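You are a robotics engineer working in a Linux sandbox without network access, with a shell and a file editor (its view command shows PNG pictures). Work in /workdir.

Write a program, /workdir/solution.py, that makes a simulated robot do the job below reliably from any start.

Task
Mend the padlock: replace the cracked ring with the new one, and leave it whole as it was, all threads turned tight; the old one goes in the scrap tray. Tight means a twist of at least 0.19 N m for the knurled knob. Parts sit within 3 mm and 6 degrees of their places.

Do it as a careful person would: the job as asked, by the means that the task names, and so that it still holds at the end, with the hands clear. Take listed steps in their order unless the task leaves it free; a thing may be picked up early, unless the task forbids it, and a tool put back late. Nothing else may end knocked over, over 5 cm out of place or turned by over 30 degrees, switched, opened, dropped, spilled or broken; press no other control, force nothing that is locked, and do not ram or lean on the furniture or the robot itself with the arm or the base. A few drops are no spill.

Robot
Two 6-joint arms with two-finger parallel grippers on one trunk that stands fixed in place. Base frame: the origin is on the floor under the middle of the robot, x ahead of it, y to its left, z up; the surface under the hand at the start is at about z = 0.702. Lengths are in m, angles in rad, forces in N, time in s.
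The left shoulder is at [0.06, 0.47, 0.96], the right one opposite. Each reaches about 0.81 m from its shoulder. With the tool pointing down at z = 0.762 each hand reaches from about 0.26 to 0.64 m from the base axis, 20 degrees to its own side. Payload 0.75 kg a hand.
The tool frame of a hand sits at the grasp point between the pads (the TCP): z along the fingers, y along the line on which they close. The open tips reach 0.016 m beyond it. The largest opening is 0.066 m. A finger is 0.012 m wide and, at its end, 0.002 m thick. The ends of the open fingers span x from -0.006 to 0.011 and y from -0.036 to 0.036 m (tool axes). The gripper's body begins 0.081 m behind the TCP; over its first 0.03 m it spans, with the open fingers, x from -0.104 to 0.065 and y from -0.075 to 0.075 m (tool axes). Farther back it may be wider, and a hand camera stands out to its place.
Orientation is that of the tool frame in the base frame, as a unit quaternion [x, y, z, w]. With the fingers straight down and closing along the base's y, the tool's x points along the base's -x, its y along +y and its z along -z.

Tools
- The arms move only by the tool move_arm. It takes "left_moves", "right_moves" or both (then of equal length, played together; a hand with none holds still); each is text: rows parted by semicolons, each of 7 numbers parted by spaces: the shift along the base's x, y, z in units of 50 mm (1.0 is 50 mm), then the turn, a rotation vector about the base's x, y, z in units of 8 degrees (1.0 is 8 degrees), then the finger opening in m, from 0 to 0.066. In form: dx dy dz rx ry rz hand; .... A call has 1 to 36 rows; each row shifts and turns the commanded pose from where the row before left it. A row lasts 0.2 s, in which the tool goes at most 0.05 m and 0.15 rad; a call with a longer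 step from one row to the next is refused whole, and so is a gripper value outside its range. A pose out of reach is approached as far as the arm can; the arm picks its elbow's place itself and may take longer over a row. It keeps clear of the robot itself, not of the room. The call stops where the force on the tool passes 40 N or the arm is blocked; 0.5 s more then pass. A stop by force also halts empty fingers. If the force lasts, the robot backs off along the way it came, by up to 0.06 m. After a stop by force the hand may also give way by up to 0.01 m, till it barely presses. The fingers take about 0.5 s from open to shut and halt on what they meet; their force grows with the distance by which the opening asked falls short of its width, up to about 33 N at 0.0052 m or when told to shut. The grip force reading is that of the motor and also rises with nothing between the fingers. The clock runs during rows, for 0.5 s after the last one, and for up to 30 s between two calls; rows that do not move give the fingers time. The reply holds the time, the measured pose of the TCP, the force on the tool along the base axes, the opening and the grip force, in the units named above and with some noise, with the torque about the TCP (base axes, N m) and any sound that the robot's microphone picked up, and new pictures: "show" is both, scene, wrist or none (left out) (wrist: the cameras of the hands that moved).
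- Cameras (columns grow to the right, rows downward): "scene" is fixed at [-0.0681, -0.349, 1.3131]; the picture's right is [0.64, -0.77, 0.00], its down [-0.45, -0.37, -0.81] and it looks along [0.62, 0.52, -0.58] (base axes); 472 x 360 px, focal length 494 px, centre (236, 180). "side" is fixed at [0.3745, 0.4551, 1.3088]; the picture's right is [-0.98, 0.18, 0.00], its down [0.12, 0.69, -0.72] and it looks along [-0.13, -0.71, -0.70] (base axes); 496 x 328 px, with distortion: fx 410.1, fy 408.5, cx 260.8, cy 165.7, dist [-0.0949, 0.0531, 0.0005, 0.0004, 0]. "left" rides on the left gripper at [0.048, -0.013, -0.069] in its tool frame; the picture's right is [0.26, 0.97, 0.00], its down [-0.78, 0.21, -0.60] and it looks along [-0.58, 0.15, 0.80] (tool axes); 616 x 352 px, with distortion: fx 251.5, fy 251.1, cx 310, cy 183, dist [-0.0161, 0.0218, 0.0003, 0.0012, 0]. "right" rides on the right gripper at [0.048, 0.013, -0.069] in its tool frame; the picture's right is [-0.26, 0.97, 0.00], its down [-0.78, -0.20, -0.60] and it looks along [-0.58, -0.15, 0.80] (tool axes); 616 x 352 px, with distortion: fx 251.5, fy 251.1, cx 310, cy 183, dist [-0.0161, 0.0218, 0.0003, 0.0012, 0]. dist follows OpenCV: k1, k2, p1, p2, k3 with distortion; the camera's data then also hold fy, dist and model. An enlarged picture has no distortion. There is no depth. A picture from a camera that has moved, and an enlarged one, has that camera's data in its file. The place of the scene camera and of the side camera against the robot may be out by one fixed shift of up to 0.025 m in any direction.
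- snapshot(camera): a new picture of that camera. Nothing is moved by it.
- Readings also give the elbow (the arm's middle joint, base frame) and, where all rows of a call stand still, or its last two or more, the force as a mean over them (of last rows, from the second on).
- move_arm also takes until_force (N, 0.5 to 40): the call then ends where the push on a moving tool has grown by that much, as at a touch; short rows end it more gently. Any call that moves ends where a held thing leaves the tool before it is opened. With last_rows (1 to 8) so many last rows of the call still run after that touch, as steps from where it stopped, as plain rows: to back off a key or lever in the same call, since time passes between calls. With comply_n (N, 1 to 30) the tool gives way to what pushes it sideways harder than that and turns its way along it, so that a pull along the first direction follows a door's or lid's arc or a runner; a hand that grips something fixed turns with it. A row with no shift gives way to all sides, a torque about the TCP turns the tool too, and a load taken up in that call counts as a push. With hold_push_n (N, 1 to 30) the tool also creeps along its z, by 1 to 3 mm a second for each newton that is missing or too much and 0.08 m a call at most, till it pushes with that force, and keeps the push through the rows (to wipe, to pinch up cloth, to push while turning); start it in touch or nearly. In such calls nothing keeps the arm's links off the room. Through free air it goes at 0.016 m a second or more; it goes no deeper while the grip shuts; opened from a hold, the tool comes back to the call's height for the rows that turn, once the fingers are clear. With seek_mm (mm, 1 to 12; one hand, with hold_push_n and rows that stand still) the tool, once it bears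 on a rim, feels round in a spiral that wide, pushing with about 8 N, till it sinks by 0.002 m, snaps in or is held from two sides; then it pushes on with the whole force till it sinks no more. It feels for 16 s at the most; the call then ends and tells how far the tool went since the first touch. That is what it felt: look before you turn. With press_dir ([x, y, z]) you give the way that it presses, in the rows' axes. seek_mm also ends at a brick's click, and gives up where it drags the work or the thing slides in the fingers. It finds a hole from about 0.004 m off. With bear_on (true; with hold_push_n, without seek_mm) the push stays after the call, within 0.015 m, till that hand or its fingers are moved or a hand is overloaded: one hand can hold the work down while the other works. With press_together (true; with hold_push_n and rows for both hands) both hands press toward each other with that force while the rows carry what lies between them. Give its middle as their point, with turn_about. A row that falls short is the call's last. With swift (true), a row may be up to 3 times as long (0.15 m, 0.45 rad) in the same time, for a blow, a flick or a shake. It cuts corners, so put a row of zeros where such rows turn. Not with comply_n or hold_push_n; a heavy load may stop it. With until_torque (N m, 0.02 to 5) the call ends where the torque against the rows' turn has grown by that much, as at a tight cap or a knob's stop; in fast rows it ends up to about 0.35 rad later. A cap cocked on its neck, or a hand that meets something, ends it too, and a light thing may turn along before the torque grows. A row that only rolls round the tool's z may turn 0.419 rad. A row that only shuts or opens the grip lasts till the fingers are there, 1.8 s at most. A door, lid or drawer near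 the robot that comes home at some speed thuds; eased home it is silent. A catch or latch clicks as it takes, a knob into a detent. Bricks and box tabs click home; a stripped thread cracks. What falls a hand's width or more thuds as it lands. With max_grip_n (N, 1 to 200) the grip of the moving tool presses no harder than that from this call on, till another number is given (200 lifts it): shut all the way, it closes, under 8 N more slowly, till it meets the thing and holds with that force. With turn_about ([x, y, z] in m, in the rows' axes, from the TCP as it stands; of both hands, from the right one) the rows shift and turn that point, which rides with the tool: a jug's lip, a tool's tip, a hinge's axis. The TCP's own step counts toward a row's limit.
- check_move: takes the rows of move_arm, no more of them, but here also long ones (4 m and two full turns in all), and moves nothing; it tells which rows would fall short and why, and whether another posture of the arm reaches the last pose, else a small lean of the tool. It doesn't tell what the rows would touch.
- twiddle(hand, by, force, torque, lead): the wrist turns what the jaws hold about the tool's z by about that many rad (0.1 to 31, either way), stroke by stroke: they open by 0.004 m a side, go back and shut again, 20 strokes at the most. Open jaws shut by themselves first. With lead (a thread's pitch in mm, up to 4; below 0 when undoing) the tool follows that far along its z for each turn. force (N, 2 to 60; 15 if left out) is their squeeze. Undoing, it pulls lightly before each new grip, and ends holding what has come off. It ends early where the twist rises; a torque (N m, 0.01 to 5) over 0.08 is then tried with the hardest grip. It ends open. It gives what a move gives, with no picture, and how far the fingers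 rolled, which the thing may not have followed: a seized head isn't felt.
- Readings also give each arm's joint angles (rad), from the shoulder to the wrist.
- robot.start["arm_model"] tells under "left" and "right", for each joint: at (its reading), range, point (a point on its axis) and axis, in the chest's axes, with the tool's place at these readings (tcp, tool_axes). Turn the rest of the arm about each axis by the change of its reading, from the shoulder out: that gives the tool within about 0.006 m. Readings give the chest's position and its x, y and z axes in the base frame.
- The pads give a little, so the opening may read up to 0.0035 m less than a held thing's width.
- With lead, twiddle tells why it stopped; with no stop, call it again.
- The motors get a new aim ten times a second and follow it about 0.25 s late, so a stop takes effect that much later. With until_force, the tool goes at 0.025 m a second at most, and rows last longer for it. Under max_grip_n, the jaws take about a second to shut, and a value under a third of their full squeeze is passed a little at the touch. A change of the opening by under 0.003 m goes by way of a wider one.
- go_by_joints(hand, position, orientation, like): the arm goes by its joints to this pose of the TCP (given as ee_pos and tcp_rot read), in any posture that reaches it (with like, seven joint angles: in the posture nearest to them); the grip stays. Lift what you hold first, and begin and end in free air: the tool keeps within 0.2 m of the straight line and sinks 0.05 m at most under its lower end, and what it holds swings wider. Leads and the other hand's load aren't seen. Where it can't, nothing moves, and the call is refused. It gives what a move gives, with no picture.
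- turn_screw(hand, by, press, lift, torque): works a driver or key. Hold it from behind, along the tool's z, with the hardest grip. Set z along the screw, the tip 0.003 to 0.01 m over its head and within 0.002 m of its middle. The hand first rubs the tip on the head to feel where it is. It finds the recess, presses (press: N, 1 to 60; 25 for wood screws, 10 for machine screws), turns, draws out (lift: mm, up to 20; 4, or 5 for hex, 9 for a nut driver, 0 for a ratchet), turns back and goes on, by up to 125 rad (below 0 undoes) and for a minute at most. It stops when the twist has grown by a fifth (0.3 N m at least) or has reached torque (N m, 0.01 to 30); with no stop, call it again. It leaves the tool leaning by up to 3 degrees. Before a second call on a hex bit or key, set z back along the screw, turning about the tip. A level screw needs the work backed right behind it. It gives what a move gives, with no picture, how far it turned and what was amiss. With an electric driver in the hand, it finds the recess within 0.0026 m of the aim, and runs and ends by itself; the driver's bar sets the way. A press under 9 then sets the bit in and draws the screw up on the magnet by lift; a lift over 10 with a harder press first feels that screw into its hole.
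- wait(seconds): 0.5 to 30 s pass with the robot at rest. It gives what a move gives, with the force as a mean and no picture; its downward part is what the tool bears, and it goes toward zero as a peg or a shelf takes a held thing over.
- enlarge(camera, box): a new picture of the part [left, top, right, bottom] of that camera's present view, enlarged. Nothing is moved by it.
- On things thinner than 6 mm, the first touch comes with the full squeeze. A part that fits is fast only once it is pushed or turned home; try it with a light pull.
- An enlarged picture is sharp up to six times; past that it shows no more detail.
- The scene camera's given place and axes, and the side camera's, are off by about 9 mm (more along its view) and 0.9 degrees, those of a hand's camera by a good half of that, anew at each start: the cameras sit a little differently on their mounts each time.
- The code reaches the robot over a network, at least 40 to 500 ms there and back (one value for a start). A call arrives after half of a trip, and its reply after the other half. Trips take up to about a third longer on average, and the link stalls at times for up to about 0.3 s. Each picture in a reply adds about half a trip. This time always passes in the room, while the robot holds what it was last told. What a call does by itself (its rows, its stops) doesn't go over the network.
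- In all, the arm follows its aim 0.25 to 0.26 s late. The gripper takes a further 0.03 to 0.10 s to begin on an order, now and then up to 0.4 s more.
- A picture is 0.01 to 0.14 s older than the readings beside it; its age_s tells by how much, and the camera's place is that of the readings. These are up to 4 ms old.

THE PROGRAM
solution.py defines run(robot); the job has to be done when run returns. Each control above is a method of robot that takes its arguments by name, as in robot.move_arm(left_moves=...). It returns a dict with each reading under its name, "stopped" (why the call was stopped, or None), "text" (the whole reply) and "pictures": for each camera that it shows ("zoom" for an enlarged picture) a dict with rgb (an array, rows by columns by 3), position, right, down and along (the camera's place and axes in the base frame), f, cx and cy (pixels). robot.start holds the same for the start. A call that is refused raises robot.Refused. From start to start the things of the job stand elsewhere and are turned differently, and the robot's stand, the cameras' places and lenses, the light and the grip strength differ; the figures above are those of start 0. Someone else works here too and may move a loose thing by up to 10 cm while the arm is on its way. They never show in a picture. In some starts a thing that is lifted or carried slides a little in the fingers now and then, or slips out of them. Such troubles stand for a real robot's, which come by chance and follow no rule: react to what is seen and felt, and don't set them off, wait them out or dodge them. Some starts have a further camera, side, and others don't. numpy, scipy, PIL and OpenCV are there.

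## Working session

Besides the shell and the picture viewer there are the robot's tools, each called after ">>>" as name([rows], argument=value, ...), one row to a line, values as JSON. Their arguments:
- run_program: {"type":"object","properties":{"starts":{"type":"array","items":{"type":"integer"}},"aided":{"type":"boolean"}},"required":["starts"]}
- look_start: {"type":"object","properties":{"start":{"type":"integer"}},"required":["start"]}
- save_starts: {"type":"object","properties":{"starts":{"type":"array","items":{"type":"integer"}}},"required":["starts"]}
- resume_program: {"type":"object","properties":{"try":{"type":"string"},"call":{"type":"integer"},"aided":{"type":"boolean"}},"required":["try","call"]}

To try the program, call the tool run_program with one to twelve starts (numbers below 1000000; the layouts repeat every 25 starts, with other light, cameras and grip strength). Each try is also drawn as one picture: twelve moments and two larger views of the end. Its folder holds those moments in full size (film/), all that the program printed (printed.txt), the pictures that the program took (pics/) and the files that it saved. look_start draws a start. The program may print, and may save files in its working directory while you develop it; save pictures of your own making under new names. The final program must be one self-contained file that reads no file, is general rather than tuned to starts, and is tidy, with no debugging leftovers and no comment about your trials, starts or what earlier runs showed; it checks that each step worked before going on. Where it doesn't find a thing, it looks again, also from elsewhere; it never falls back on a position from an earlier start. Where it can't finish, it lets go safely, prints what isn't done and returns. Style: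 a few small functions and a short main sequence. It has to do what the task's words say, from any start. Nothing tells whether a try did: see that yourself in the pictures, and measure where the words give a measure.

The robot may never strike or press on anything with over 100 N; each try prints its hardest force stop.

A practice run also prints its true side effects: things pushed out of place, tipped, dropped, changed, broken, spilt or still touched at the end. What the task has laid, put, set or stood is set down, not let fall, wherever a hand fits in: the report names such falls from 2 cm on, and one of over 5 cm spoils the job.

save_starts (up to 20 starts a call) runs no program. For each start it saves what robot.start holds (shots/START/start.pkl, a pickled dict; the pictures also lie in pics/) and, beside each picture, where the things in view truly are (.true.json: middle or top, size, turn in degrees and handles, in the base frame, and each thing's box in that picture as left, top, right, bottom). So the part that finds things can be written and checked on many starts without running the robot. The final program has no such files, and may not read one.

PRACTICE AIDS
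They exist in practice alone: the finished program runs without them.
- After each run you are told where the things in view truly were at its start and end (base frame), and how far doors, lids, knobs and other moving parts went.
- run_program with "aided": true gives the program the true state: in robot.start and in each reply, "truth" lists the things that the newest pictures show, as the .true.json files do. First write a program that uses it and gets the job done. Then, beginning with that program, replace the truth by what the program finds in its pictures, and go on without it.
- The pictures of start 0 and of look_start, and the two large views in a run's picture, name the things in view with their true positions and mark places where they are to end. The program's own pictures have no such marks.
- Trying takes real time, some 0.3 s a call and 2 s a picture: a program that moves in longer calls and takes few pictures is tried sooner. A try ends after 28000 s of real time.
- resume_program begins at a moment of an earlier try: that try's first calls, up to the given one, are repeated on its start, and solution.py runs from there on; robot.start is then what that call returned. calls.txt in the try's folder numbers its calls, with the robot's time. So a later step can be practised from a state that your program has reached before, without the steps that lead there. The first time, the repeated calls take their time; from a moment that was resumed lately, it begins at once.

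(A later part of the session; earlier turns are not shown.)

>>> run_program(starts=[23,18,0,2,4,5,9,10,11,12], aided=true)

```text
start 23: the program did not end by itself; ended at 1310 s after 553 calls; force stops 0; side effects: none; picture: runs/025_start23/film.png
truly, at the start (base frame, m): letter ring middle [0.425, 0.0, 0.73], turned -90.0 degrees; letter ring middle [0.425, 0.0, 0.742], turned -90.0 degrees; letter ring middle [0.425, 0.0, 0.754], turned -90.0 degrees; new ring middle [0.523, 0.05, 0.713], turned -119.0 degrees; end plate middle [0.444, 0.0, 0.777], turned -90.0 degrees; knurled knob middle [0.425, 0.0, 0.792], turned -90.0 degrees; cracked ring middle [0.425, 0.0, 0.766], turned -90.0 degrees; scrap top [0.365, 0.133, 0.716], turned -2.0 degrees; scrap tray middle [0.365, 0.133, 0.723], turned -2.0 degrees; padlock frame middle [0.444, 0.0, 0.751], turned -90.0 degrees; mending board middle [0.425, 0.0, 0.711], turned -90.0 degrees; steel tray middle [0.61, 0.475, 0.716], turned -88.0 degrees; striped rag middle [0.82, 0.12, 0.956], its own corners [[0.787, 0.302, 0.942], [0.748, -0.006, 0.942], [0.916, 0.007, 0.942], [0.934, 0.194, 0.942]], 60% lying open; cable lock middle [0.864, 0.274, 0.951], turned -98.0 degrees
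truly, at the end (base frame, m): letter ring middle [0.424, -0.002, 0.73], turned -89.0 degrees; letter ring middle [0.424, -0.002, 0.742], turned -89.0 degrees; letter ring middle [0.424, -0.002, 0.754], turned -89.0 degrees; new ring middle [0.523, 0.05, 0.713], turned -118.0 degrees; end plate middle [0.406, -0.138, 0.716], turned -90.0 degrees; knurled knob middle [0.365, -0.011, 0.723], turned -36.0 degrees; cracked ring middle [0.364, 0.131, 0.722], turned -76.0 degrees; scrap top [0.365, 0.132, 0.716], turned -2.0 degrees; padlock frame middle [0.443, -0.001, 0.751], turned -90.0 degrees; scrap tray middle [0.365, 0.132, 0.723], turned -2.0 degrees; mending board middle [0.425, -0.001, 0.711], turned -90.0 degrees; short screwdriver middle [0.815, -0.004, 0.951], turned 78.0 degrees; striped rag middle [0.82, 0.12, 0.956], its own corners [[0.787, 0.302, 0.942], [0.748, -0.006, 0.942], [0.916, 0.007, 0.942], [0.934, 0.194, 0.942]], 60% lying open
Trouble: the cracked ring is not where it should be
Trouble: the cracked ring is not to be found
Trouble: the left arm is held up
Trouble: the left arm is held up

start 18: the program ran to its end; ended at 3742 s after 1413 calls; force stops 0; side effects: none; picture: runs/025_start18/film.png
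truly, at the start (base frame, m): letter ring middle [0.475, -0.05, 0.73], turned -90.0 degrees; letter ring middle [0.475, -0.05, 0.742], turned -90.0 degrees; letter ring middle [0.475, -0.05, 0.754], turned -90.0 degrees; new ring middle [0.487, 0.074, 0.718], turned 23.0 degrees; end plate middle [0.494, -0.05, 0.777], turned -90.0 degrees; knurled knob middle [0.475, -0.05, 0.792], turned -90.0 degrees; cracked ring middle [0.475, -0.05, 0.766], turned -90.0 degrees; scrap top [0.475, -0.165, 0.716], turned -90.0 degrees; padlock frame middle [0.494, -0.05, 0.751], turned -90.0 degrees; mending board middle [0.475, -0.05, 0.711], turned -90.0 degrees; scrap tray middle [0.475, -0.165, 0.723], turned -90.0 degrees; large screwdriver middle [0.841, -0.185, 0.955], turned 96.0 degrees
truly, at the end (base frame, m): letter ring middle [0.473, -0.052, 0.73], turned -90.0 degrees; letter ring middle [0.473, -0.052, 0.742], turned -90.0 degrees; letter ring middle [0.473, -0.052, 0.754], turned -90.0 degrees; new ring middle [0.485, 0.073, 0.718], turned 23.0 degrees; end plate middle [0.424, 0.018, 0.716], turned -59.0 degrees; knurled knob middle [0.357, -0.063, 0.715], turned -44.0 degrees; cracked ring middle [0.475, -0.165, 0.722], turned 164.0 degrees; scrap top [0.474, -0.167, 0.716], turned -90.0 degrees; spanner middle [0.39, 0.65, 0.706], turned -10.0 degrees; scrap tray middle [0.474, -0.167, 0.723], turned -90.0 degrees
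Trouble: the fingers did not meet the knob squarely
Trouble: DROPPED knob at [-45.  -7.  85.]
Trouble: the cracked ring is not where it should be
Trouble: the cracked ring is not to be found
Trouble: the cracked ring is not to be found
Trouble: the cracked ring is not to be found
Trouble: the cracked ring is not to be found
Trouble: the cracked ring is not to be found
Trouble: the cracked ring is not to be found
Trouble: the cracked ring is not to be found
Trouble: the cracked ring is not to be found
Trouble: the cracked ring is not to be found
Not done: scrap the cracked ring, fit the new ring, put the end plate back, screw the knob tight, see that the cracked ring is still in the tray

start 0: the program ran to its end; ended at 1266 s after 640 calls; force stops 0; side effects: none; picture: runs/025_start0/film.png
truly, at the start (base frame, m): letter ring middle [0.425, -0.05, 0.73], turned -90.0 degrees; letter ring middle [0.425, -0.05, 0.742], turned -90.0 degrees; letter ring middle [0.425, -0.05, 0.754], turned -90.0 degrees; new ring middle [0.365, -0.038, 0.718], turned 169.0 degrees; end plate middle [0.444, -0.05, 0.777], turned -90.0 degrees; knurled knob middle [0.425, -0.05, 0.792], turned -90.0 degrees; cracked ring middle [0.425, -0.05, 0.766], turned -90.0 degrees; scrap top [0.408, 0.053, 0.716], turned -151.0 degrees; scrap tray middle [0.408, 0.053, 0.723], turned -151.0 degrees; padlock frame middle [0.444, -0.05, 0.751], turned -90.0 degrees; mending board middle [0.425, -0.05, 0.711], turned -90.0 degrees; large screwdriver middle [0.791, -0.185, 0.955], turned 96.0 degrees
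truly, at the end (base frame, m): letter ring middle [0.425, -0.05, 0.73], turned -91.0 degrees; letter ring middle [0.425, -0.05, 0.742], turned -91.0 degrees; letter ring middle [0.425, -0.05, 0.754], turned -91.0 degrees; new ring middle [0.425, -0.05, 0.766], turned -91.0 degrees; end plate middle [0.444, -0.05, 0.777], turned -92.0 degrees; knurled knob middle [0.424, -0.049, 0.792], turned -14.0 degrees; cracked ring middle [0.397, 0.028, 0.722], turned 84.0 degrees; scrap top [0.408, 0.053, 0.716], turned -151.0 degrees; spanner middle [0.34, 0.65, 0.706], turned -10.0 degrees; steel tray middle [0.61, 0.425, 0.716], turned -88.0 degrees
Trouble: DROPPED cracked ring at [-16. 106.  73.]
Trouble: the knob does not go over the spindle
Trouble: the cracked ring is not where it should be
The padlock is mended.

start 2: the program ran to its end; ended at 1393 s after 589 calls; force stops 0; side effects: none; picture: runs/025_start2/film.png
truly, at the start (base frame, m): letter ring middle [0.425, 0.15, 0.73], turned -90.0 degrees; letter ring middle [0.425, 0.15, 0.742], turned -90.0 degrees; letter ring middle [0.425, 0.15, 0.754], turned -90.0 degrees; new ring middle [0.419, 0.221, 0.718], turned -9.0 degrees; end plate middle [0.444, 0.15, 0.777], turned -90.0 degrees; knurled knob middle [0.425, 0.15, 0.792], turned -90.0 degrees; cracked ring middle [0.425, 0.15, 0.766], turned -90.0 degrees; scrap top [0.341, 0.132, 0.716], turned -176.0 degrees; scrap tray middle [0.341, 0.132, 0.723], turned -176.0 degrees; padlock frame middle [0.444, 0.15, 0.751], turned -90.0 degrees; mending board middle [0.425, 0.15, 0.711], turned -90.0 degrees
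truly, at the end (base frame, m): letter ring middle [0.424, 0.15, 0.73], turned -89.0 degrees; letter ring middle [0.424, 0.15, 0.742], turned -89.0 degrees; letter ring middle [0.424, 0.15, 0.754], turned -89.0 degrees; new ring middle [0.418, 0.221, 0.718], turned -9.0 degrees; end plate middle [0.425, 0.279, 0.716], turned -90.0 degrees; knurled knob middle [0.434, 0.076, 0.723], turned -17.0 degrees; cracked ring middle [0.34, 0.131, 0.722], turned -82.0 degrees; scrap top [0.341, 0.132, 0.716], turned -176.0 degrees; padlock frame middle [0.443, 0.151, 0.751], turned -89.0 degrees; scrap tray middle [0.341, 0.132, 0.723], turned -176.0 degrees; mending board middle [0.425, 0.15, 0.711], turned -90.0 degrees
Trouble: DROPPED knob at [ -1.  -1. 128.]
Trouble: DROPPED knob at [  9. -74.  61.]
Trouble: stopped in row 8 (left hand): the held thing left the tool; the commanded pose is now the measured one
Trouble: the cracked ring is not where it should be
Trouble: the cracked ring is not to be found
Trouble: the left arm is held up
Trouble: row 1 steps farther than a row can; nothing moved
Trouble: row 1 steps farther than a row can; nothing moved
Trouble: row 1 steps farther than a row can; nothing moved
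Trouble: row 1 steps farther than a row can; nothing moved
Trouble: row 1 steps farther than a row can; nothing moved
Trouble: row 1 steps farther than a row can; nothing moved
Trouble: row 1 steps farther than a row can; nothing moved
Not done: scrap the cracked ring, fit the new ring, put the end plate back, screw the knob tight, see that the cracked ring is still in the tray

start 4: the program crashed; ended at 677 s after 373 calls; force stops 0; side effects: none; picture: runs/025_start4/film.png
truly, at the start (base frame, m): letter ring middle [0.475, 0.1, 0.73], turned -90.0 degrees; letter ring middle [0.475, 0.1, 0.742], turned -90.0 degrees; letter ring middle [0.475, 0.1, 0.754], turned -90.0 degrees; new ring middle [0.531, 0.239, 0.718], turned 159.0 degrees; end plate middle [0.494, 0.1, 0.777], turned -90.0 degrees; knurled knob middle [0.475, 0.1, 0.792], turned -90.0 degrees; cracked ring middle [0.475, 0.1, 0.766], turned -90.0 degrees; scrap top [0.381, 0.09, 0.715], turned -53.0 degrees; scrap tray middle [0.38, 0.09, 0.722], turned -53.0 degrees; padlock frame middle [0.494, 0.1, 0.751], turned -90.0 degrees; mending board middle [0.475, 0.1, 0.711], turned -90.0 degrees
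truly, at the end (base frame, m): letter ring middle [0.474, 0.1, 0.73], turned -91.0 degrees; letter ring middle [0.474, 0.1, 0.742], turned -91.0 degrees; letter ring middle [0.474, 0.101, 0.754], turned -91.0 degrees; new ring middle [0.474, 0.101, 0.766], turned -92.0 degrees; end plate middle [0.493, 0.1, 0.777], turned -92.0 degrees; knurled knob middle [0.474, 0.101, 0.792], turned -171.0 degrees; cracked ring middle [0.376, 0.089, 0.72], turned -74.0 degrees; scrap top [0.379, 0.09, 0.714], turned -53.0 degrees
Trouble: DROPPED knob at [ -1.  -1. 114.]
Trouble: something is under the knob
Trouble: something is under the knob
Trouble: DROPPED knob at [34. 81. 58.]
The padlock is mended.
Traceback (most recent call last):
  File "solution.py", line 1404, in run
    finally: pickle.dump(_LOG,open('log.pkl','wb'))
             ~~~~~~~~~~~^^^^^^^^^^^^^^^^^^^^^^^^^^^
_pickle.PicklingError: Can't pickle <class '<run_path>.Shape'>: import of module '<run_path>' failed

start 5: the program ran to its end; ended at 508 s after 228 calls; force stops 0; side effects: none; picture: runs/025_start5/film.png
truly, at the start (base frame, m): letter ring middle [0.425, 0.15, 0.73], turned -90.0 degrees; letter ring middle [0.425, 0.15, 0.742], turned -90.0 degrees; letter ring middle [0.425, 0.15, 0.754], turned -90.0 degrees; new ring middle [0.385, 0.298, 0.718], turned 3.0 degrees; end plate middle [0.444, 0.15, 0.777], turned -90.0 degrees; knurled knob middle [0.425, 0.15, 0.792], turned -90.0 degrees; cracked ring middle [0.425, 0.15, 0.766], turned -90.0 degrees; scrap top [0.425, 0.035, 0.716], turned -90.0 degrees; scrap tray middle [0.425, 0.035, 0.723], turned -90.0 degrees; padlock frame middle [0.444, 0.15, 0.751], turned -90.0 degrees; mending board middle [0.425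, 0.15, 0.711], turned -90.0 degrees; steel tray middle [0.61, 0.625, 0.716], turned -88.0 degrees; striped rag middle [0.82, 0.27, 0.956], its own corners [[0.787, 0.452, 0.942], [0.748, 0.144, 0.942], [0.916, 0.157, 0.942], [0.934, 0.344, 0.942]], 60% lying open
truly, at the end (base frame, m): letter ring middle [0.424, 0.15, 0.73], turned -89.0 degrees; letter ring middle [0.424, 0.15, 0.742], turned -89.0 degrees; letter ring middle [0.424, 0.15, 0.754], turned -89.0 degrees; new ring middle [0.385, 0.298, 0.718], turned 3.0 degrees; end plate middle [0.443, 0.151, 0.777], turned -89.0 degrees; knurled knob middle [0.424, 0.198, 0.725], turned 57.0 degrees; cracked ring middle [0.424, 0.15, 0.766], turned -89.0 degrees; scrap top [0.425, 0.035, 0.716], turned -90.0 degrees; mending board middle [0.425, 0.15, 0.711], turned -90.0 degrees; padlock frame middle [0.443, 0.15, 0.751], turned -89.0 degrees; steel tray middle [0.61, 0.625, 0.716], turned -88.0 degrees; spanner middle [0.34, 0.85, 0.706], turned -10.0 degrees
Trouble: DROPPED knob at [ 2. 40. 98.]
Trouble: row 1 steps farther than a row can; nothing moved
Trouble: row 4 steps farther than a row can; nothing moved
Trouble: row 3 steps farther than a row can; nothing moved
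Trouble: row 3 steps farther than a row can; nothing moved
Trouble: row 1 steps farther than a row can; nothing moved
Trouble: row 1 steps farther than a row can; nothing moved
Trouble: row 1 steps farther than a row can; nothing moved
Trouble: row 1 steps farther than a row can; nothing moved
Trouble: row 1 steps farther than a row can; nothing moved
Trouble: row 1 steps farther than a row can; nothing moved
Trouble: row 1 steps farther than a row can; nothing moved
Trouble: row 1 steps farther than a row can; nothing moved
Trouble: row 1 steps farther than a row can; nothing moved
Trouble: row 1 steps farther than a row can; nothing moved
Trouble: row 1 steps farther than a row can; nothing moved
Trouble: row 1 steps farther than a row can; nothing moved
Trouble: row 1 steps farther than a row can; nothing moved
Trouble: row 1 steps farther than a row can; nothing moved
Trouble: row 1 steps farther than a row can; nothing moved
Not done: take off the knob, take off the end plate, scrap the cracked ring, fit the new ring, put the end plate back, screw the knob tight, see that the cracked ring is still in the tray

start 9: the program ran to its end; ended at 2790 s after 1006 calls; force stops 0; side effects: none; picture: runs/025_start9/film.png
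truly, at the start (base frame, m): letter ring middle [0.475, 0.1, 0.73], turned -90.0 degrees; letter ring middle [0.475, 0.1, 0.742], turned -90.0 degrees; letter ring middle [0.475, 0.1, 0.754], turned -90.0 degrees; new ring middle [0.521, 0.183, 0.718], turned 106.0 degrees; end plate middle [0.494, 0.1, 0.777], turned -90.0 degrees; knurled knob middle [0.475, 0.1, 0.792], turned -90.0 degrees; cracked ring middle [0.475, 0.1, 0.766], turned -90.0 degrees; scrap top [0.475, -0.015, 0.716], turned -90.0 degrees; scrap tray middle [0.475, -0.015, 0.723], turned -90.0 degrees; padlock frame middle [0.494, 0.1, 0.751], turned -90.0 degrees; mending board middle [0.475, 0.1, 0.711], turned -90.0 degrees; steel tray middle [0.66, 0.575, 0.716], turned -88.0 degrees; striped rag middle [0.87, 0.22, 0.956], its own corners [[0.837, 0.402, 0.942], [0.798, 0.094, 0.942], [0.966, 0.107, 0.942], [0.984, 0.294, 0.942]], 60% lying open
truly, at the end (base frame, m): letter ring middle [0.476, 0.1, 0.73], turned -90.0 degrees; letter ring middle [0.475, 0.099, 0.742], turned -90.0 degrees; letter ring middle [0.476, 0.099, 0.754], turned -90.0 degrees; new ring middle [0.437, 0.209, 0.718], turned 104.0 degrees; end plate middle [0.511, 0.121, 0.756], turned 173.0 degrees; knurled knob middle [0.472, 0.157, 0.723], turned 54.0 degrees; cracked ring middle [0.475, 0.1, 0.766], turned -91.0 degrees; scrap top [0.475, -0.015, 0.716], turned -90.0 degrees; scrap tray middle [0.475, -0.015, 0.723], turned -90.0 degrees; mending board middle [0.475, 0.1, 0.711], turned -90.0 degrees; padlock frame middle [0.494, 0.1, 0.751], turned -89.0 degrees
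Trouble: DROPPED knob at [-4. 57. 77.]
Trouble: DROPPED end plate at [ 10.  31. 118.]
Trouble: the end plate is not to be found
Trouble: the end plate is not to be found
Trouble: the end plate is not to be found
Trouble: the end plate is not to be found
Trouble: the end plate is not to be found
Trouble: the end plate is not to be found
Trouble: the end plate is not to be found
Trouble: the left arm is held up
Trouble: row 1 steps farther than a row can; nothing moved
Trouble: row 1 steps farther than a row can; nothing moved
Trouble: row 1 steps farther than a row can; nothing moved
Trouble: row 1 steps farther than a row can; nothing moved
Trouble: row 1 steps farther than a row can; nothing moved
Trouble: row 1 steps farther than a row can; nothing moved
Trouble: row 1 steps farther than a row can; nothing moved
Trouble: row 1 steps farther than a row can; nothing moved
Trouble: row 1 steps farther than a row can; nothing moved
Trouble: row 1 steps farther than a row can; nothing moved
Trouble: row 1 steps farther than a row can; nothing moved
Not done: take off the end plate, scrap the cracked ring, fit the new ring, put the end plate back, screw the knob tight, see that the cracked ring is still in the tray

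start 10: the program ran to its end; ended at 771 s after 486 calls; force stops 0; side effects: none; picture: runs/025_start10/film.png
truly, at the start (base frame, m): letter ring middle [0.425, 0.1, 0.73], turned -90.0 degrees; letter ring middle [0.425, 0.1, 0.742], turned -90.0 degrees; letter ring middle [0.425, 0.1, 0.754], turned -90.0 degrees; new ring middle [0.361, 0.065, 0.718], turned -16.0 degrees; end plate middle [0.444, 0.1, 0.777], turned -90.0 degrees; knurled knob middle [0.425, 0.1, 0.792], turned -90.0 degrees; cracked ring middle [0.425, 0.1, 0.766], turned -90.0 degrees; scrap top [0.333, 0.249, 0.715], turned -144.0 degrees; scrap tray middle [0.332, 0.249, 0.722], turned -144.0 degrees; padlock frame middle [0.444, 0.1, 0.751], turned -90.0 degrees; mending board middle [0.425, 0.1, 0.711], turned -90.0 degrees
truly, at the end (base frame, m): letter ring middle [0.424, 0.101, 0.73], turned -90.0 degrees; letter ring middle [0.424, 0.101, 0.742], turned -90.0 degrees; letter ring middle [0.424, 0.101, 0.754], turned -90.0 degrees; new ring middle [0.424, 0.101, 0.766], turned -90.0 degrees; end plate middle [0.442, 0.101, 0.777], turned -91.0 degrees; knurled knob middle [0.423, 0.101, 0.792], turned 72.0 degrees; cracked ring middle [0.32, 0.252, 0.719], turned -95.0 degrees; scrap top [0.329, 0.25, 0.715], turned -144.0 degrees; scrap tray middle [0.327, 0.25, 0.722], turned -144.0 degrees
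Trouble: DROPPED knob at [  1.  -0. 132.]
Trouble: DROPPED end plate at [33. 41. 98.]
The padlock is mended.

start 11: the program ran to its end; ended at 3674 s after 1353 calls; force stops 0; side effects: none; picture: runs/025_start11/film.png
truly, at the start (base frame, m): letter ring middle [0.475, 0.05, 0.73], turned -90.0 degrees; letter ring middle [0.475, 0.05, 0.742], turned -90.0 degrees; letter ring middle [0.475, 0.05, 0.754], turned -90.0 degrees; new ring middle [0.574, 0.009, 0.713], turned 26.0 degrees; end plate middle [0.494, 0.05, 0.777], turned -90.0 degrees; knurled knob middle [0.475, 0.05, 0.792], turned -90.0 degrees; cracked ring middle [0.475, 0.05, 0.766], turned -90.0 degrees; scrap top [0.466, 0.183, 0.716], turned -167.0 degrees; scrap tray middle [0.466, 0.183, 0.723], turned -167.0 degrees; padlock frame middle [0.494, 0.05, 0.751], turned -90.0 degrees; mending board middle [0.475, 0.05, 0.711], turned -90.0 degrees; steel tray middle [0.66, 0.525, 0.716], turned -88.0 degrees
truly, at the end (base frame, m): letter ring middle [0.474, 0.051, 0.73], turned -90.0 degrees; letter ring middle [0.474, 0.051, 0.742], turned -90.0 degrees; letter ring middle [0.474, 0.051, 0.754], turned -90.0 degrees; new ring middle [0.574, 0.009, 0.713], turned 25.0 degrees; end plate middle [0.424, -0.02, 0.716], turned -120.0 degrees; knurled knob middle [0.484, 0.119, 0.723], turned -53.0 degrees; cracked ring middle [0.467, 0.183, 0.722], turned 37.0 degrees; scrap top [0.465, 0.183, 0.716], turned -167.0 degrees; scrap tray middle [0.465, 0.183, 0.723], turned -167.0 degrees
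Trouble: the cracked ring is not where it should be
Trouble: the cracked ring is not to be found
Trouble: the cracked ring is not to be found
Trouble: the cracked ring is not to be found
Trouble: the cracked ring is not to be found
Trouble: the cracked ring is not to be found
Trouble: the cracked ring is not to be found
Trouble: the cracked ring is not to be found
Trouble: the cracked ring is not to be found
Trouble: the cracked ring is not to be found
Not done: scrap the cracked ring, fit the new ring, put the end plate back, screw the knob tight, see that the cracked ring is still in the tray

start 12: the program ran to its end; ended at 2125 s after 962 calls; force stops 0; side effects: none; picture: runs/025_start12/film.png
truly, at the start (base frame, m): letter ring middle [0.425, 0.1, 0.73], turned -90.0 degrees; letter ring middle [0.425, 0.1, 0.742], turned -90.0 degrees; letter ring middle [0.425, 0.1, 0.754], turned -90.0 degrees; new ring middle [0.374, 0.266, 0.718], turned -130.0 degrees; end plate middle [0.444, 0.1, 0.777], turned -90.0 degrees; knurled knob middle [0.425, 0.1, 0.792], turned -90.0 degrees; cracked ring middle [0.425, 0.1, 0.766], turned -90.0 degrees; scrap top [0.425, -0.015, 0.716], turned -90.0 degrees; scrap tray middle [0.425, -0.015, 0.723], turned -90.0 degrees; padlock frame middle [0.444, 0.1, 0.751], turned -90.0 degrees; mending board middle [0.425, 0.1, 0.711], turned -90.0 degrees; striped rag middle [0.82, 0.22, 0.956], its own corners [[0.787, 0.402, 0.942], [0.748, 0.094, 0.942], [0.916, 0.107, 0.942], [0.934, 0.294, 0.942]], 60% lying open; short screwdriver middle [0.815, 0.096, 0.951], turned 78.0 degrees; cable lock middle [0.864, 0.374, 0.951], turned -98.0 degrees; steel tray middle [0.61, 0.575, 0.716], turned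 -88.0 degrees; screwdriver handle middle [0.869, 0.121, 0.953], turned 70.0 degrees
truly, at the end (base frame, m): letter ring middle [0.425, 0.101, 0.73], turned -91.0 degrees; letter ring middle [0.425, 0.101, 0.742], turned -91.0 degrees; letter ring middle [0.425, 0.101, 0.754], turned -91.0 degrees; end plate middle [0.444, 0.1, 0.777], turned -92.0 degrees; knurled knob middle [0.425, 0.101, 0.792], turned 111.0 degrees; cracked ring middle [0.426, -0.015, 0.722], turned 79.0 degrees; scrap top [0.425, -0.015, 0.716], turned -90.0 degrees
Trouble: DROPPED end plate at [ 24.  -1. 111.]
Trouble: the cracked ring is not where it should be
Trouble: DROPPED new ring at [-37. 149.  66.]
Trouble: the cracked ring is not where it should be
Trouble: the cracked ring is not to be found
Trouble: the cracked ring is not to be found
Trouble: the cracked ring is not to be found
The padlock is mended.
```

```bash
cd /workdir && ./mk.sh && wc dev/p*.py && cat dev/p1_shapes.py dev/p2_vision.py
```

```text
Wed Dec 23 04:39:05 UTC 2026
  149  1064  6667 dev/p1_shapes.py
  228  1735 12815 dev/p2_vision.py
  267  1750 13947 dev/p3_arm.py
  301  2129 16890 dev/p4_bench.py
  390  2032 16435 dev/p5_job.py
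   17    74   963 dev/pulls.py
 1352  8784 67717 total
"""Mend the letter padlock: knob off, end plate off, change the top ring, end plate on, knob on and tight.

Unless said otherwise, poses are in the board's frame: the origin on its top under the spindle, x toward the pin."""
import functools
import itertools

import cv2
import numpy as np
from numpy.linalg import inv, norm
from scipy.spatial import ConvexHull
from scipy.spatial.transform import Rotation

MM, DEG, QUARTER = 0.001, np.pi / 180, np.pi / 2
OPEN = 0.066


class Trouble(Exception):
    """A step did not work."""


# ---------------------------------------------------------------- poses and shapes

def pose(shift=(0, 0, 0), turn=(0, 0, 0)):
    """4x4 pose from a shift and a rotation vector."""
    T = np.eye(4)
    T[:3, :3], T[:3, 3] = cv2.Rodrigues(np.array(turn, float))[0], shift
    return T


def carry(T, points):
    return np.asarray(points) @ T[:3, :3].T + T[:3, 3]


def gap(a, b):
    """Shift and rotation vector that lead from pose a to pose b."""
    return np.r_[b[:3, 3] - a[:3, 3], Rotation.from_matrix(b[:3, :3] @ a[:3, :3].T).as_rotvec()]


def moved(T, step):
    """Pose T shifted, and turned about its own origin, by a step as gap gives it."""
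    out = pose(turn=step[3:]) @ T
    out[:3, 3] = T[:3, 3] + step[:3]
    return out


def raised(T, height):
    return pose([0, 0, height]) @ T


def spun(angle):
    return pose(turn=[0, 0, angle])


def pitched(angle):
    return pose(turn=[0, angle, 0])


def lean(T):
    return np.arccos(np.clip(T[..., 2, 2], -1, 1))


def spread(*sigmas):
    return np.diag(np.square(sigmas))


def ramp(value, low, high):
    return np.clip((value - low) / (high - low), 0, 1)


def loop(x0, x1, half, radius, z):
    """Outline of a rectangle with rounded corners at height z; sizes in mm."""
    corners = [(x1 - radius, half - radius), (x0 + radius, half - radius),
               (x0 + radius, radius - half), (x1 - radius, radius - half)]
    return np.array([[x + radius * np.cos(a), y + radius * np.sin(a), z] for k, (x, y) in enumerate(corners)
                     for a in np.linspace(k, k + 1, 11) * np.pi / 2]) * MM


def circle(radius, z, x=0):
    return loop(x - radius, x + radius, radius, radius, z)


TINTS = {
    'wood': lambda r, g, b: np.maximum(ramp(r - b, 25, 45) * ramp(g - b - .3 * (r - b), 0, 8) * ramp(g / r, 1.1, 1.03)
                                       * ramp(b / r, .17, .3), ramp(np.minimum(r, g), 185, 205)),
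    'brass': lambda r, g, b: ramp(r, 35, 60) * ramp(g / r, .4, .5) * ramp(g / r, 1.05, .95) * ramp(b / r, .36, .24),
    'blue': lambda r, g, b: ramp(b / g, 1.15, 1.4) * ramp(b / r, 1.05, 1.4),
    'red': lambda r, g, b: ramp(r / g, 1.2, 1.45) * ramp(g - b - .3 * (r - b), 4, -4),
    'steel': lambda r, g, b: ramp(g / r, .5, .62) * ramp(g / r, 1.3, 1.1) * ramp(b / r, .2, .35) * ramp(b / r, 1.4, 1.15),
    'dark': lambda r, g, b: ramp(r, 110, 60),
    'any': lambda r, g, b: 0 * r + .5,
}


class Shape:
    """A convex body, which in pictures may consist of several convex parts.

    Rims are further edges, each with +1 if it shows whole from above, -1 if from below, else 0. Edges are looked for
    only above the given z; on a body with two faces, above means toward the camera."""

    def __init__(self, tint, layers, rims=(), above=-1.0, parts=()):
        self.tint, self.points, self.rims, self.above, self.parts = tint, np.vstack(layers), rims, above, parts or [self]
        self.planes = np.unique(ConvexHull(self.points).equations.round(6), axis=0)
        self.size, self.core = np.ptp(self.points, axis=0), self.points * [0.62, 0.62, 0]

    def beyond(self, T, points):
        """How far each point lies outside each face of the body at pose T."""
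        return carry(inv(T), points) @ self.planes[:, :3].T + self.planes[:, 3]


def distance(points, bodies):
    """Distance of each point from the nearest of the bodies, each a shape with its pose."""
    return np.min([shape.beyond(T, points).max(axis=-1) for shape, T, *_ in bodies], axis=0)


def box(xs, ys, zs):
    return Shape('any', [[[x * MM, y * MM, z * MM] for x in xs for y in ys for z in zs]])


BOARD = Shape('wood', [loop(-85, 85, 170, 0, z) for z in (-10, 0)])
BOARD_TOP = Shape('wood', [BOARD.points], [(loop(-18.5, 56.6, 18.5, 0, 9.5), 1)], above=-0.1 * MM)
POCKET = box((-36, 73), (-36, 36), (-200, 9.5))
GROUND = [(shape, np.eye(4)) for shape in (POCKET, box((-85, 85), (-170, 170), (-200, 0)), box((-900, 900), (-900, 900), (-200, -10)))]
SHELF = [(box((168, 900), (-900, 900), (90, 260)), np.eye(4))]
TRAY = Shape('red', [loop(-42.5, 42.5, 37.5, 5, z) for z in (-11, 11)],
             parts=[Shape('red', [loop(-41.5, 41.5, 36.5, 6, z) for z in (-9, 9)])])
TRAY_WALLS = [box((39.5 * s, 42.5 * s), (-37.5, 37.5), (-11, 11)) for s in (1, -1)] + [
    box((-42.5, 42.5), (34.5 * s, 37.5 * s), (-11, 11)) for s in (1, -1)] + [box((-42.5, 42.5), (-37.5, 37.5), (-11, -7))]
STUD_TOP = 79 * MM
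FRAME = [Shape('brass', [loop(-17.8, 55.8, 17.8, 11.4, z) for z in (9.5, 12)], above=11 * MM),
         Shape('any', [circle(17.7, 12), circle(17.7, 46.8), circle(16.5, 48)], above=13 * MM),
         Shape('any', [circle(6, z, 44) for z in (12, 61)], above=13 * MM),
         Shape('any', [circle(2.9, z, 44) for z in (61, 69)], above=62 * MM),
         Shape('any', [circle(6, z) for z in (48, 61)], above=49 * MM),
         Shape('any', [circle(3.8, 61), circle(3.8, 77.7), circle(2.7, 79)], above=62 * MM)]
RING = Shape('blue', [circle(r, z * s) for r, z in ((17.7, 4.8), (16.5, 6)) for s in (1, -1)],
             [(circle(r, 4.8 * s)[::way], s) for r, way in ((7.2, 1), (17.7, -1)) for s in (1, -1)], 4 * MM)
PLATE = Shape('brass', [loop(-36.8, 36.8, 17.8, 11.4, z) for z in (-4, 4)],
              [(circle(4.4, 4 * s, x), s) for x in (25, -19) for s in (1, -1)])
HEAD = Shape('any', [circle(r, z) for r, z in ((9.4, -4.6), (13.5, -2.6), (13.5, 7.8), (10.75, 11))],
             [(circle(r, z), up) for r, z, up in ((9.4, -4.6, 0), (13.5, -2.6, 0), (13.5, 7.8, 0), (10.75, 11, 1))])
NECK = Shape('any', [circle(9, -11), circle(9, -4.6)], [(circle(r, -11), -1) for r in (9, 4.2)])
KNOB = Shape('steel', [HEAD.points[44:], circle(9, -11)], parts=[HEAD, NECK])
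FINGERS = [Shape('dark', [np.array([[9, -.08, 16], [9, 1.6, 16], [-1.05, -.08, 16], [-1.05, 1.6, 16], [18.75, 4.5, -34],
                                    [18.75, 23.75, -34], [-17.8, 4.5, -34], [-30, 24, -34]]) * [MM, s * MM, MM]],
                 above=-6 * MM) for s in (1, -1)]
KNUCKLES = [Shape('dark', [[[x * MM, s * y * MM, z * MM] for y in (3, 26) for x, z in
                            ((19, -32), (28, -38), (31, -47), (27, -80), (-36, -80), (-36, -40))]]) for s in (1, -1)]


# ---------------------------------------------------------------- pictures

class Picture:
    """An undistorted picture with its camera's pose and the bodies (shape, pose, margin) that stand in its view."""

    def __init__(self, data):
        rgb, self.f, self.bodies, self.earlier, self.streaks = data['rgb'], data['f'], [], None, {}
        self.centre, self.size = np.array([data['cx'], data['cy']]) - 0.5, np.array(rgb.shape[1::-1])
        if 'dist' in data:
            lens = np.array([[self.f, 0, self.centre[0]], [0, self.f, self.centre[1]], [0, 0, 1]])
            rgb = cv2.undistort(rgb, lens, np.array(data['dist']))
        self.rgb = cv2.GaussianBlur(rgb.astype(np.float32), (0, 0), 0.6)
        axes = np.array([data['right'], data['down'], data['along']]).T
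        self.pose = pose(data['position'], Rotation.from_matrix(axes).as_rotvec())

    def project(self, points):
        seen = carry(inv(self.pose), points)
        return seen[..., :2] / np.maximum(seen[..., 2:], 2 * MM) * self.f + self.centre

    def colours(self, pixels):
        pixels = np.clip(pixels, 0, self.size - 1).astype(np.float32)
        return cv2.remap(self.rgb, pixels, None, cv2.INTER_LINEAR)

    def clear(self, points, bodies):
        """Whether none of the bodies stands between the camera and each of the points."""
        clear = np.ones(points.shape[:-1], bool)
        for shape, T, margin in bodies:
            eye = shape.beyond(T, self.pose[:3, 3])
            closing = eye - shape.beyond(T, points[clear]) + 1e-12
            crossing = (eye - margin) / closing
            enters = np.where(closing > 0, crossing, 0).max(axis=-1, initial=0)
            clear[clear] = enters > np.where(closing < 0, crossing, 1).min(axis=-1, initial=1)
        return clear

    def sees(self, points, more=()):
        """Whether the points are in the picture with no body before them."""
        seen = (abs(self.project(points) - self.size / 2) < self.size / 2 - 3).all(axis=-1)
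        seen[seen] = self.clear(points[seen], [*self.bodies, *more])
        return seen

    def agreement(self, pixels, normals, blur):
        """How clearly, from -1 to 1, edges run through the pixels across the normals, the picture being blurred that much."""
        blur = 1.3 ** round(np.log(max(blur, 0.7)) / np.log(1.3))
        if blur not in self.streaks:
            smooth = cv2.GaussianBlur(np.sqrt(self.rgb + 10), (0, 0), blur) * blur
            slope = cv2.Sobel(smooth, -1, 1, 0) + 1j * cv2.Sobel(smooth, -1, 0, 1)
            self.streaks[blur] = (slope ** 2).sum(axis=2) / ((abs(slope) ** 2).sum(axis=2) + 2)
        column, row = np.moveaxis(np.clip(np.rint(pixels), 0, self.size - 1).astype(int), -1, 0)
        return (self.streaks[blur][row, column] @ (normals @ [1, -1j]) ** 2).real / (len(normals) + 5)

    def changed(self, points):
        """How much, from 0 to 1, the points look different from what an earlier picture from the same place showed."""
        if self.earlier is None:
            return 0
        now, pixels = self.colours(self.project(points)), self.earlier.project(points)
        differences = [norm(np.sqrt(now + 10) - np.sqrt(self.earlier.colours(pixels + shift) + 10), axis=-1)
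                       for shift in itertools.product((-1, 0, 1), repeat=2)]
        return ramp(np.min(differences, axis=0), 0.8, 2.5) * self.earlier.sees(points)


def tinted(name, colours):
    return TINTS[name](*np.moveaxis(colours + 4, -1, 0))


def trace(pic, T, path, side=1):
    """Points every few pixels round a closed path on a thing at pose T, with their normals in the picture."""
    path = np.vstack([path, path[0]])
    steps = np.diff(pic.project(carry(T, path)), axis=0)
    run = np.r_[0, np.cumsum(np.minimum(norm(steps, axis=1), 900) + 1e-9)]
    at = np.arange(0.5, run[-1], min(4, run[-1] / 24 + 0.1))
    normals = steps[np.searchsorted(run, at) - 1] @ [[0, -side], [side, 0]]
    return np.array([np.interp(at, run, c) for c in path.T]).T, normals / (norm(normals, axis=1)[:, None] + 1e-12)


def outline(pic, T, shape):
    """Points on the silhouette and the facing rims of a shape at pose T, with normals that lead out of it."""
    eye, rows = (inv(T) @ pic.pose)[:3, 3], []
    for part in shape.parts:
        order = cv2.convexHull(pic.project(carry(T, part.points)).astype(np.float32), returnPoints=False)[:, 0]
        face = round(eye[2] / norm(eye)) if len(part.rims) > 1 else 1
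        for path, up in (part.points[order], None), *part.rims:
            points, normals = trace(pic, T, path, up or 1)
            screens = [(other, T, 0.3 * MM) for other in shape.parts if other is not part]
            screens += [] if up is None or (eye[2] - path[0, 2]) * up > 0 else [(part, T, -0.05 * MM)]
            keep = ((points[:, 2] * face > part.above) | (face == 0)) & pic.clear(carry(T, points), screens)
            rows.append(np.hstack([carry(T, points), normals])[keep])
    return np.hsplit(np.vstack(rows), [3])


def edges(pic, tint, pixels, normals, reach):
    """Offsets along the normals of the best edge within reach (pixels), and whether there is one."""
    along = np.arange(-reach - 2, reach + 2.1, 0.5)
    lines = pixels[:, None] + along[:, None] * normals[:, None]
    across = (normals @ [[0, 1], [-1, 0]])[:, None]
    colour = sum(pic.colours(lines + k * across) for k in (-1, 0, 1)) / 3
    slope, inside = norm(colour[:, 5:-3] - colour[:, 3:-5], axis=2), tinted(tint, colour)
    peak = (slope >= np.roll(slope, 1, 1)) & (slope >= np.roll(slope, -1, 1)) & (slope > 6)
    peak[:, [0, -1]] = False
    near = np.exp(-(along[4:-4] / reach) ** 2)
    score = peak * np.sqrt(slope) * near * (0.1 + inside[:, :-8]) * (1.4 - inside[:, 8:])
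    row, best = np.arange(len(score)), np.maximum(score.argmax(axis=1), 1)
    a, b, c = (slope[row, best + k] for k in (-1, 0, 1))
    return along[4 + best] + np.clip(0.25 * (a - c) / (a - 2 * b + c - 1e-6), -.5, .5), score.max(axis=1) > 0


def sightings(pic, pieces, reach):
    """Visible outline points of shapes at their poses, with normals, the offsets of their edges and which have one."""
    rows = [np.zeros((0, 7))]
    for shape, T in pieces:
        points, normals = outline(pic, T, shape)
        keep = pic.sees(points, [(other, at, 0.3 * MM) for other, at in pieces if other is not shape])
        if keep.any():
            found = edges(pic, shape.tint, pic.project(points[keep]), normals[keep], reach)
            rows.append(np.column_stack([points[keep], normals[keep], *found]))
    rows = np.vstack(rows)
    return rows[:, :3], rows[:, 3:5], rows[:, 5], rows[:, 6] > 0


def fit(pic, pieces, T, doubt, reach, step=np.zeros(6)):
    """Fit a thing (shapes with their poses on it) to the picture's edges. T and the covariance doubt are the guess.

    Gives the step from T in the thing's own frame, the covariance that is left and the share of its outline found."""
    left, share, grain = doubt, 0.0, max(1, pic.f / 400)
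    for reach in grain * np.geomspace(reach, 2.5, 2 + int(2 * np.log(reach / 2.5))):
        now = T @ pose(step[:3], step[3:])
        points, normals, offset, found = sightings(pic, [(shape, now @ at) for shape, at in pieces], reach)
        if len(points) < 12:
            return step, doubt, 0.0
        pixels = pic.project(points)
        nudges = [T @ pose(s[:3], s[3:]) @ inv(now) for s in step + 1e-5 * np.eye(6)]
        slopes = np.array([((pic.project(carry(n, points)) - pixels) * normals).sum(1) for n in nudges]).T / 1e-5
        wanted = offset + slopes @ step
        for width in reach * np.array([1, .6, .4, .3, .3]):
            weight = found / (1 + ((wanted - slopes @ step) / width) ** 2) ** 2 / (0.8 + reach / 8) ** 2
            left = inv(inv(doubt) + slopes.T @ (slopes * weight[:, None]))
            step = left @ slopes.T @ (weight * wanted)
        good = found & (abs(wanted - slopes @ step) < 1.2 * grain)
        share = good.sum() / (len(good) + 5)
    DEBUG(pic, pixels, good)  #dev
    return step, left, share


def square(half, cell):
    """Points of a level grid round the origin."""
    count = int(half / cell)
    return np.mgrid[-count:count + 1, -count:count + 1, :1][..., 0].transpose(1, 2, 0) * cell


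def match(pics, shape, centre, half, turns):
    """Level poses within half (x, y) of the centre at which the shape stands out by its tint or as a change, best first."""
    def mean(area):
        sums = [cv2.filter2D(layer, -1, area / area.sum())[near] for layer in (votes, views)]
        return sums[0] / (sums[1] + 0.5)

    cell, rim, radius = shape.size[0] / 60 + MM, shape.size[1] / 6, norm(shape.size[:2]) / 2
    grid, around = square(max(half) + radius + rim, cell) + centre, square(radius + rim, cell)
    near, top = (abs(grid - centre)[..., :2] < half).all(axis=-1), grid + [0, 0, shape.points[:, 2].max()]
    votes, views, scores = 0.0, 0.0, []
    for pic in pics:
        colours, seen = pic.colours(pic.project(top)), pic.sees(top)
        more = tinted('red', colours) + 3 * tinted('brass', colours) if shape is BOARD else 2 * pic.changed(top)
        votes, views = votes + (2 * tinted(shape.parts[0].tint, colours) + more - 1) * seen, views + seen
    for turn in turns:
        out = shape.beyond(raised(spun(turn), MM), around).max(axis=-1)
        scores.append((mean(out < 0) - mean((out >= 0) & (out < rim))) / 2)
    scores, spots = np.array(scores), grid[near]
    while scores.max() > 0.12:
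        turn, spot = np.unravel_index(scores.argmax(), scores.shape)
        NOTE('match', thing=shape.tint, score=scores.max(), T=pose(spots[spot], [0, 0, turns[turn]]))  #dev
        yield pose(spots[spot], [0, 0, turns[turn]])
        scores[:, norm(spots - spots[spot], axis=1) < 1.5 * radius] = 0


def read_letters(pic, T, known):
    """The pose T of a ring, turned so that the letters A to H run upright from its x axis; None if they can't be read.

    If they are known to do so roughly, less of them has to be made out."""
    def strokes(band):
        return cv2.GaussianBlur(band, (0, 0), 1) - cv2.blur(np.tile(band, 3), (21, 1))[:, 360:720]

    def likeness(flip, turn):
        wanted = np.roll(np.rot90(letters, 2 * flip), turn, 1) * seen
        expected = known and not flip and abs(turn) < 20
        enough = seen.mean() > (0.1 if expected else 0.19)
        return enough * (shown * wanted).sum() / (norm(shown) * norm(wanted) + 1e-6) + 0.12 * expected

    angle, z = np.meshgrid(np.arange(360) * DEG, np.linspace(4.1, -4.1, 28) * MM)
    outward = np.dstack([np.cos(angle), np.sin(angle), 0 * z])
    points = carry(T, outward * RING.size[0] / 2 + z[..., None] * [0, 0, 1])
    rays = pic.pose[:3, 3] - points
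    seen = pic.sees(points) & ((outward @ T[:3, :3].T * rays).sum(axis=2) > 0.15 * norm(rays, axis=2))
    letters = np.zeros(z.shape, np.float32)
    for k, letter in enumerate('ABCDEFGH'):
        cv2.putText(letters, letter, (45 * k + 11, 24), cv2.FONT_HERSHEY_SIMPLEX, 1, 1, 4)
    letters, shown = strokes(letters), strokes(pic.colours(pic.project(points))[..., 1]) * seen
    score, flip, turn = max((likeness(flip, turn), flip, turn) for flip in (0, 1) for turn in range(-180, 180))
    NOTE('letters', score=float(score), flip=flip, turn=turn, seen=seen.mean())  #dev
    return T @ spun(turn * DEG) @ pose(turn=[flip * np.pi, 0, 0]) if score > 0.62 else None


def credit(pic, shape, T, colour=0.5, blur=0.3 * MM, shifts=np.zeros((1, 3))):
    """How well, up to 1, the picture shows the edges of a shape at pose T, for each of some small shifts.

    The wrong colour takes that share of it away."""
    (points, normals), core = outline(pic, T, shape), carry(T, shape.core[::4])
    seen, core = pic.sees(points), core[pic.sees(core)]
    if not len(core) or not seen.any():
        return np.zeros(len(shifts))
    some = np.flatnonzero(seen)[::seen.sum() // 150 + 1]
    offsets = (pic.project(T[:3, 3] + shifts) - pic.project(T[:3, 3]))[:, None]
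    edge = pic.agreement(pic.project(points[some]) + offsets, normals[some], blur * pic.f / norm(gap(T, pic.pose)[:3]))
    tint = tinted(shape.tint, pic.colours(pic.project(core) + offsets)).mean(axis=1)
    return edge * ramp(seen.mean(), 0, 0.5) * (1 - colour * ramp(tint, 0.5, 0))


def slide(pic, shape, T, slack):
    """The pose T, shifted level by up to slack to where the shape shows best."""
    shifts = square(slack, MM).reshape(-1, 3)
    return pose(shifts[credit(pic, shape, T, blur=0.8 * MM, shifts=shifts).argmax()]) @ T


def refine(pic, shape, T, doubt, reach=8, axes=np.eye(4)):
    """Pose of a shape fitted from the guess T, whose doubt is given along the axes of another pose."""
    about = pose(T[:3, 3] - axes[:3, 3]) @ axes
    step = fit(pic, [(shape, inv(about) @ T)], about, doubt, reach)[0]
    return about @ pose(step[:3], step[3:]) @ inv(about) @ T
```

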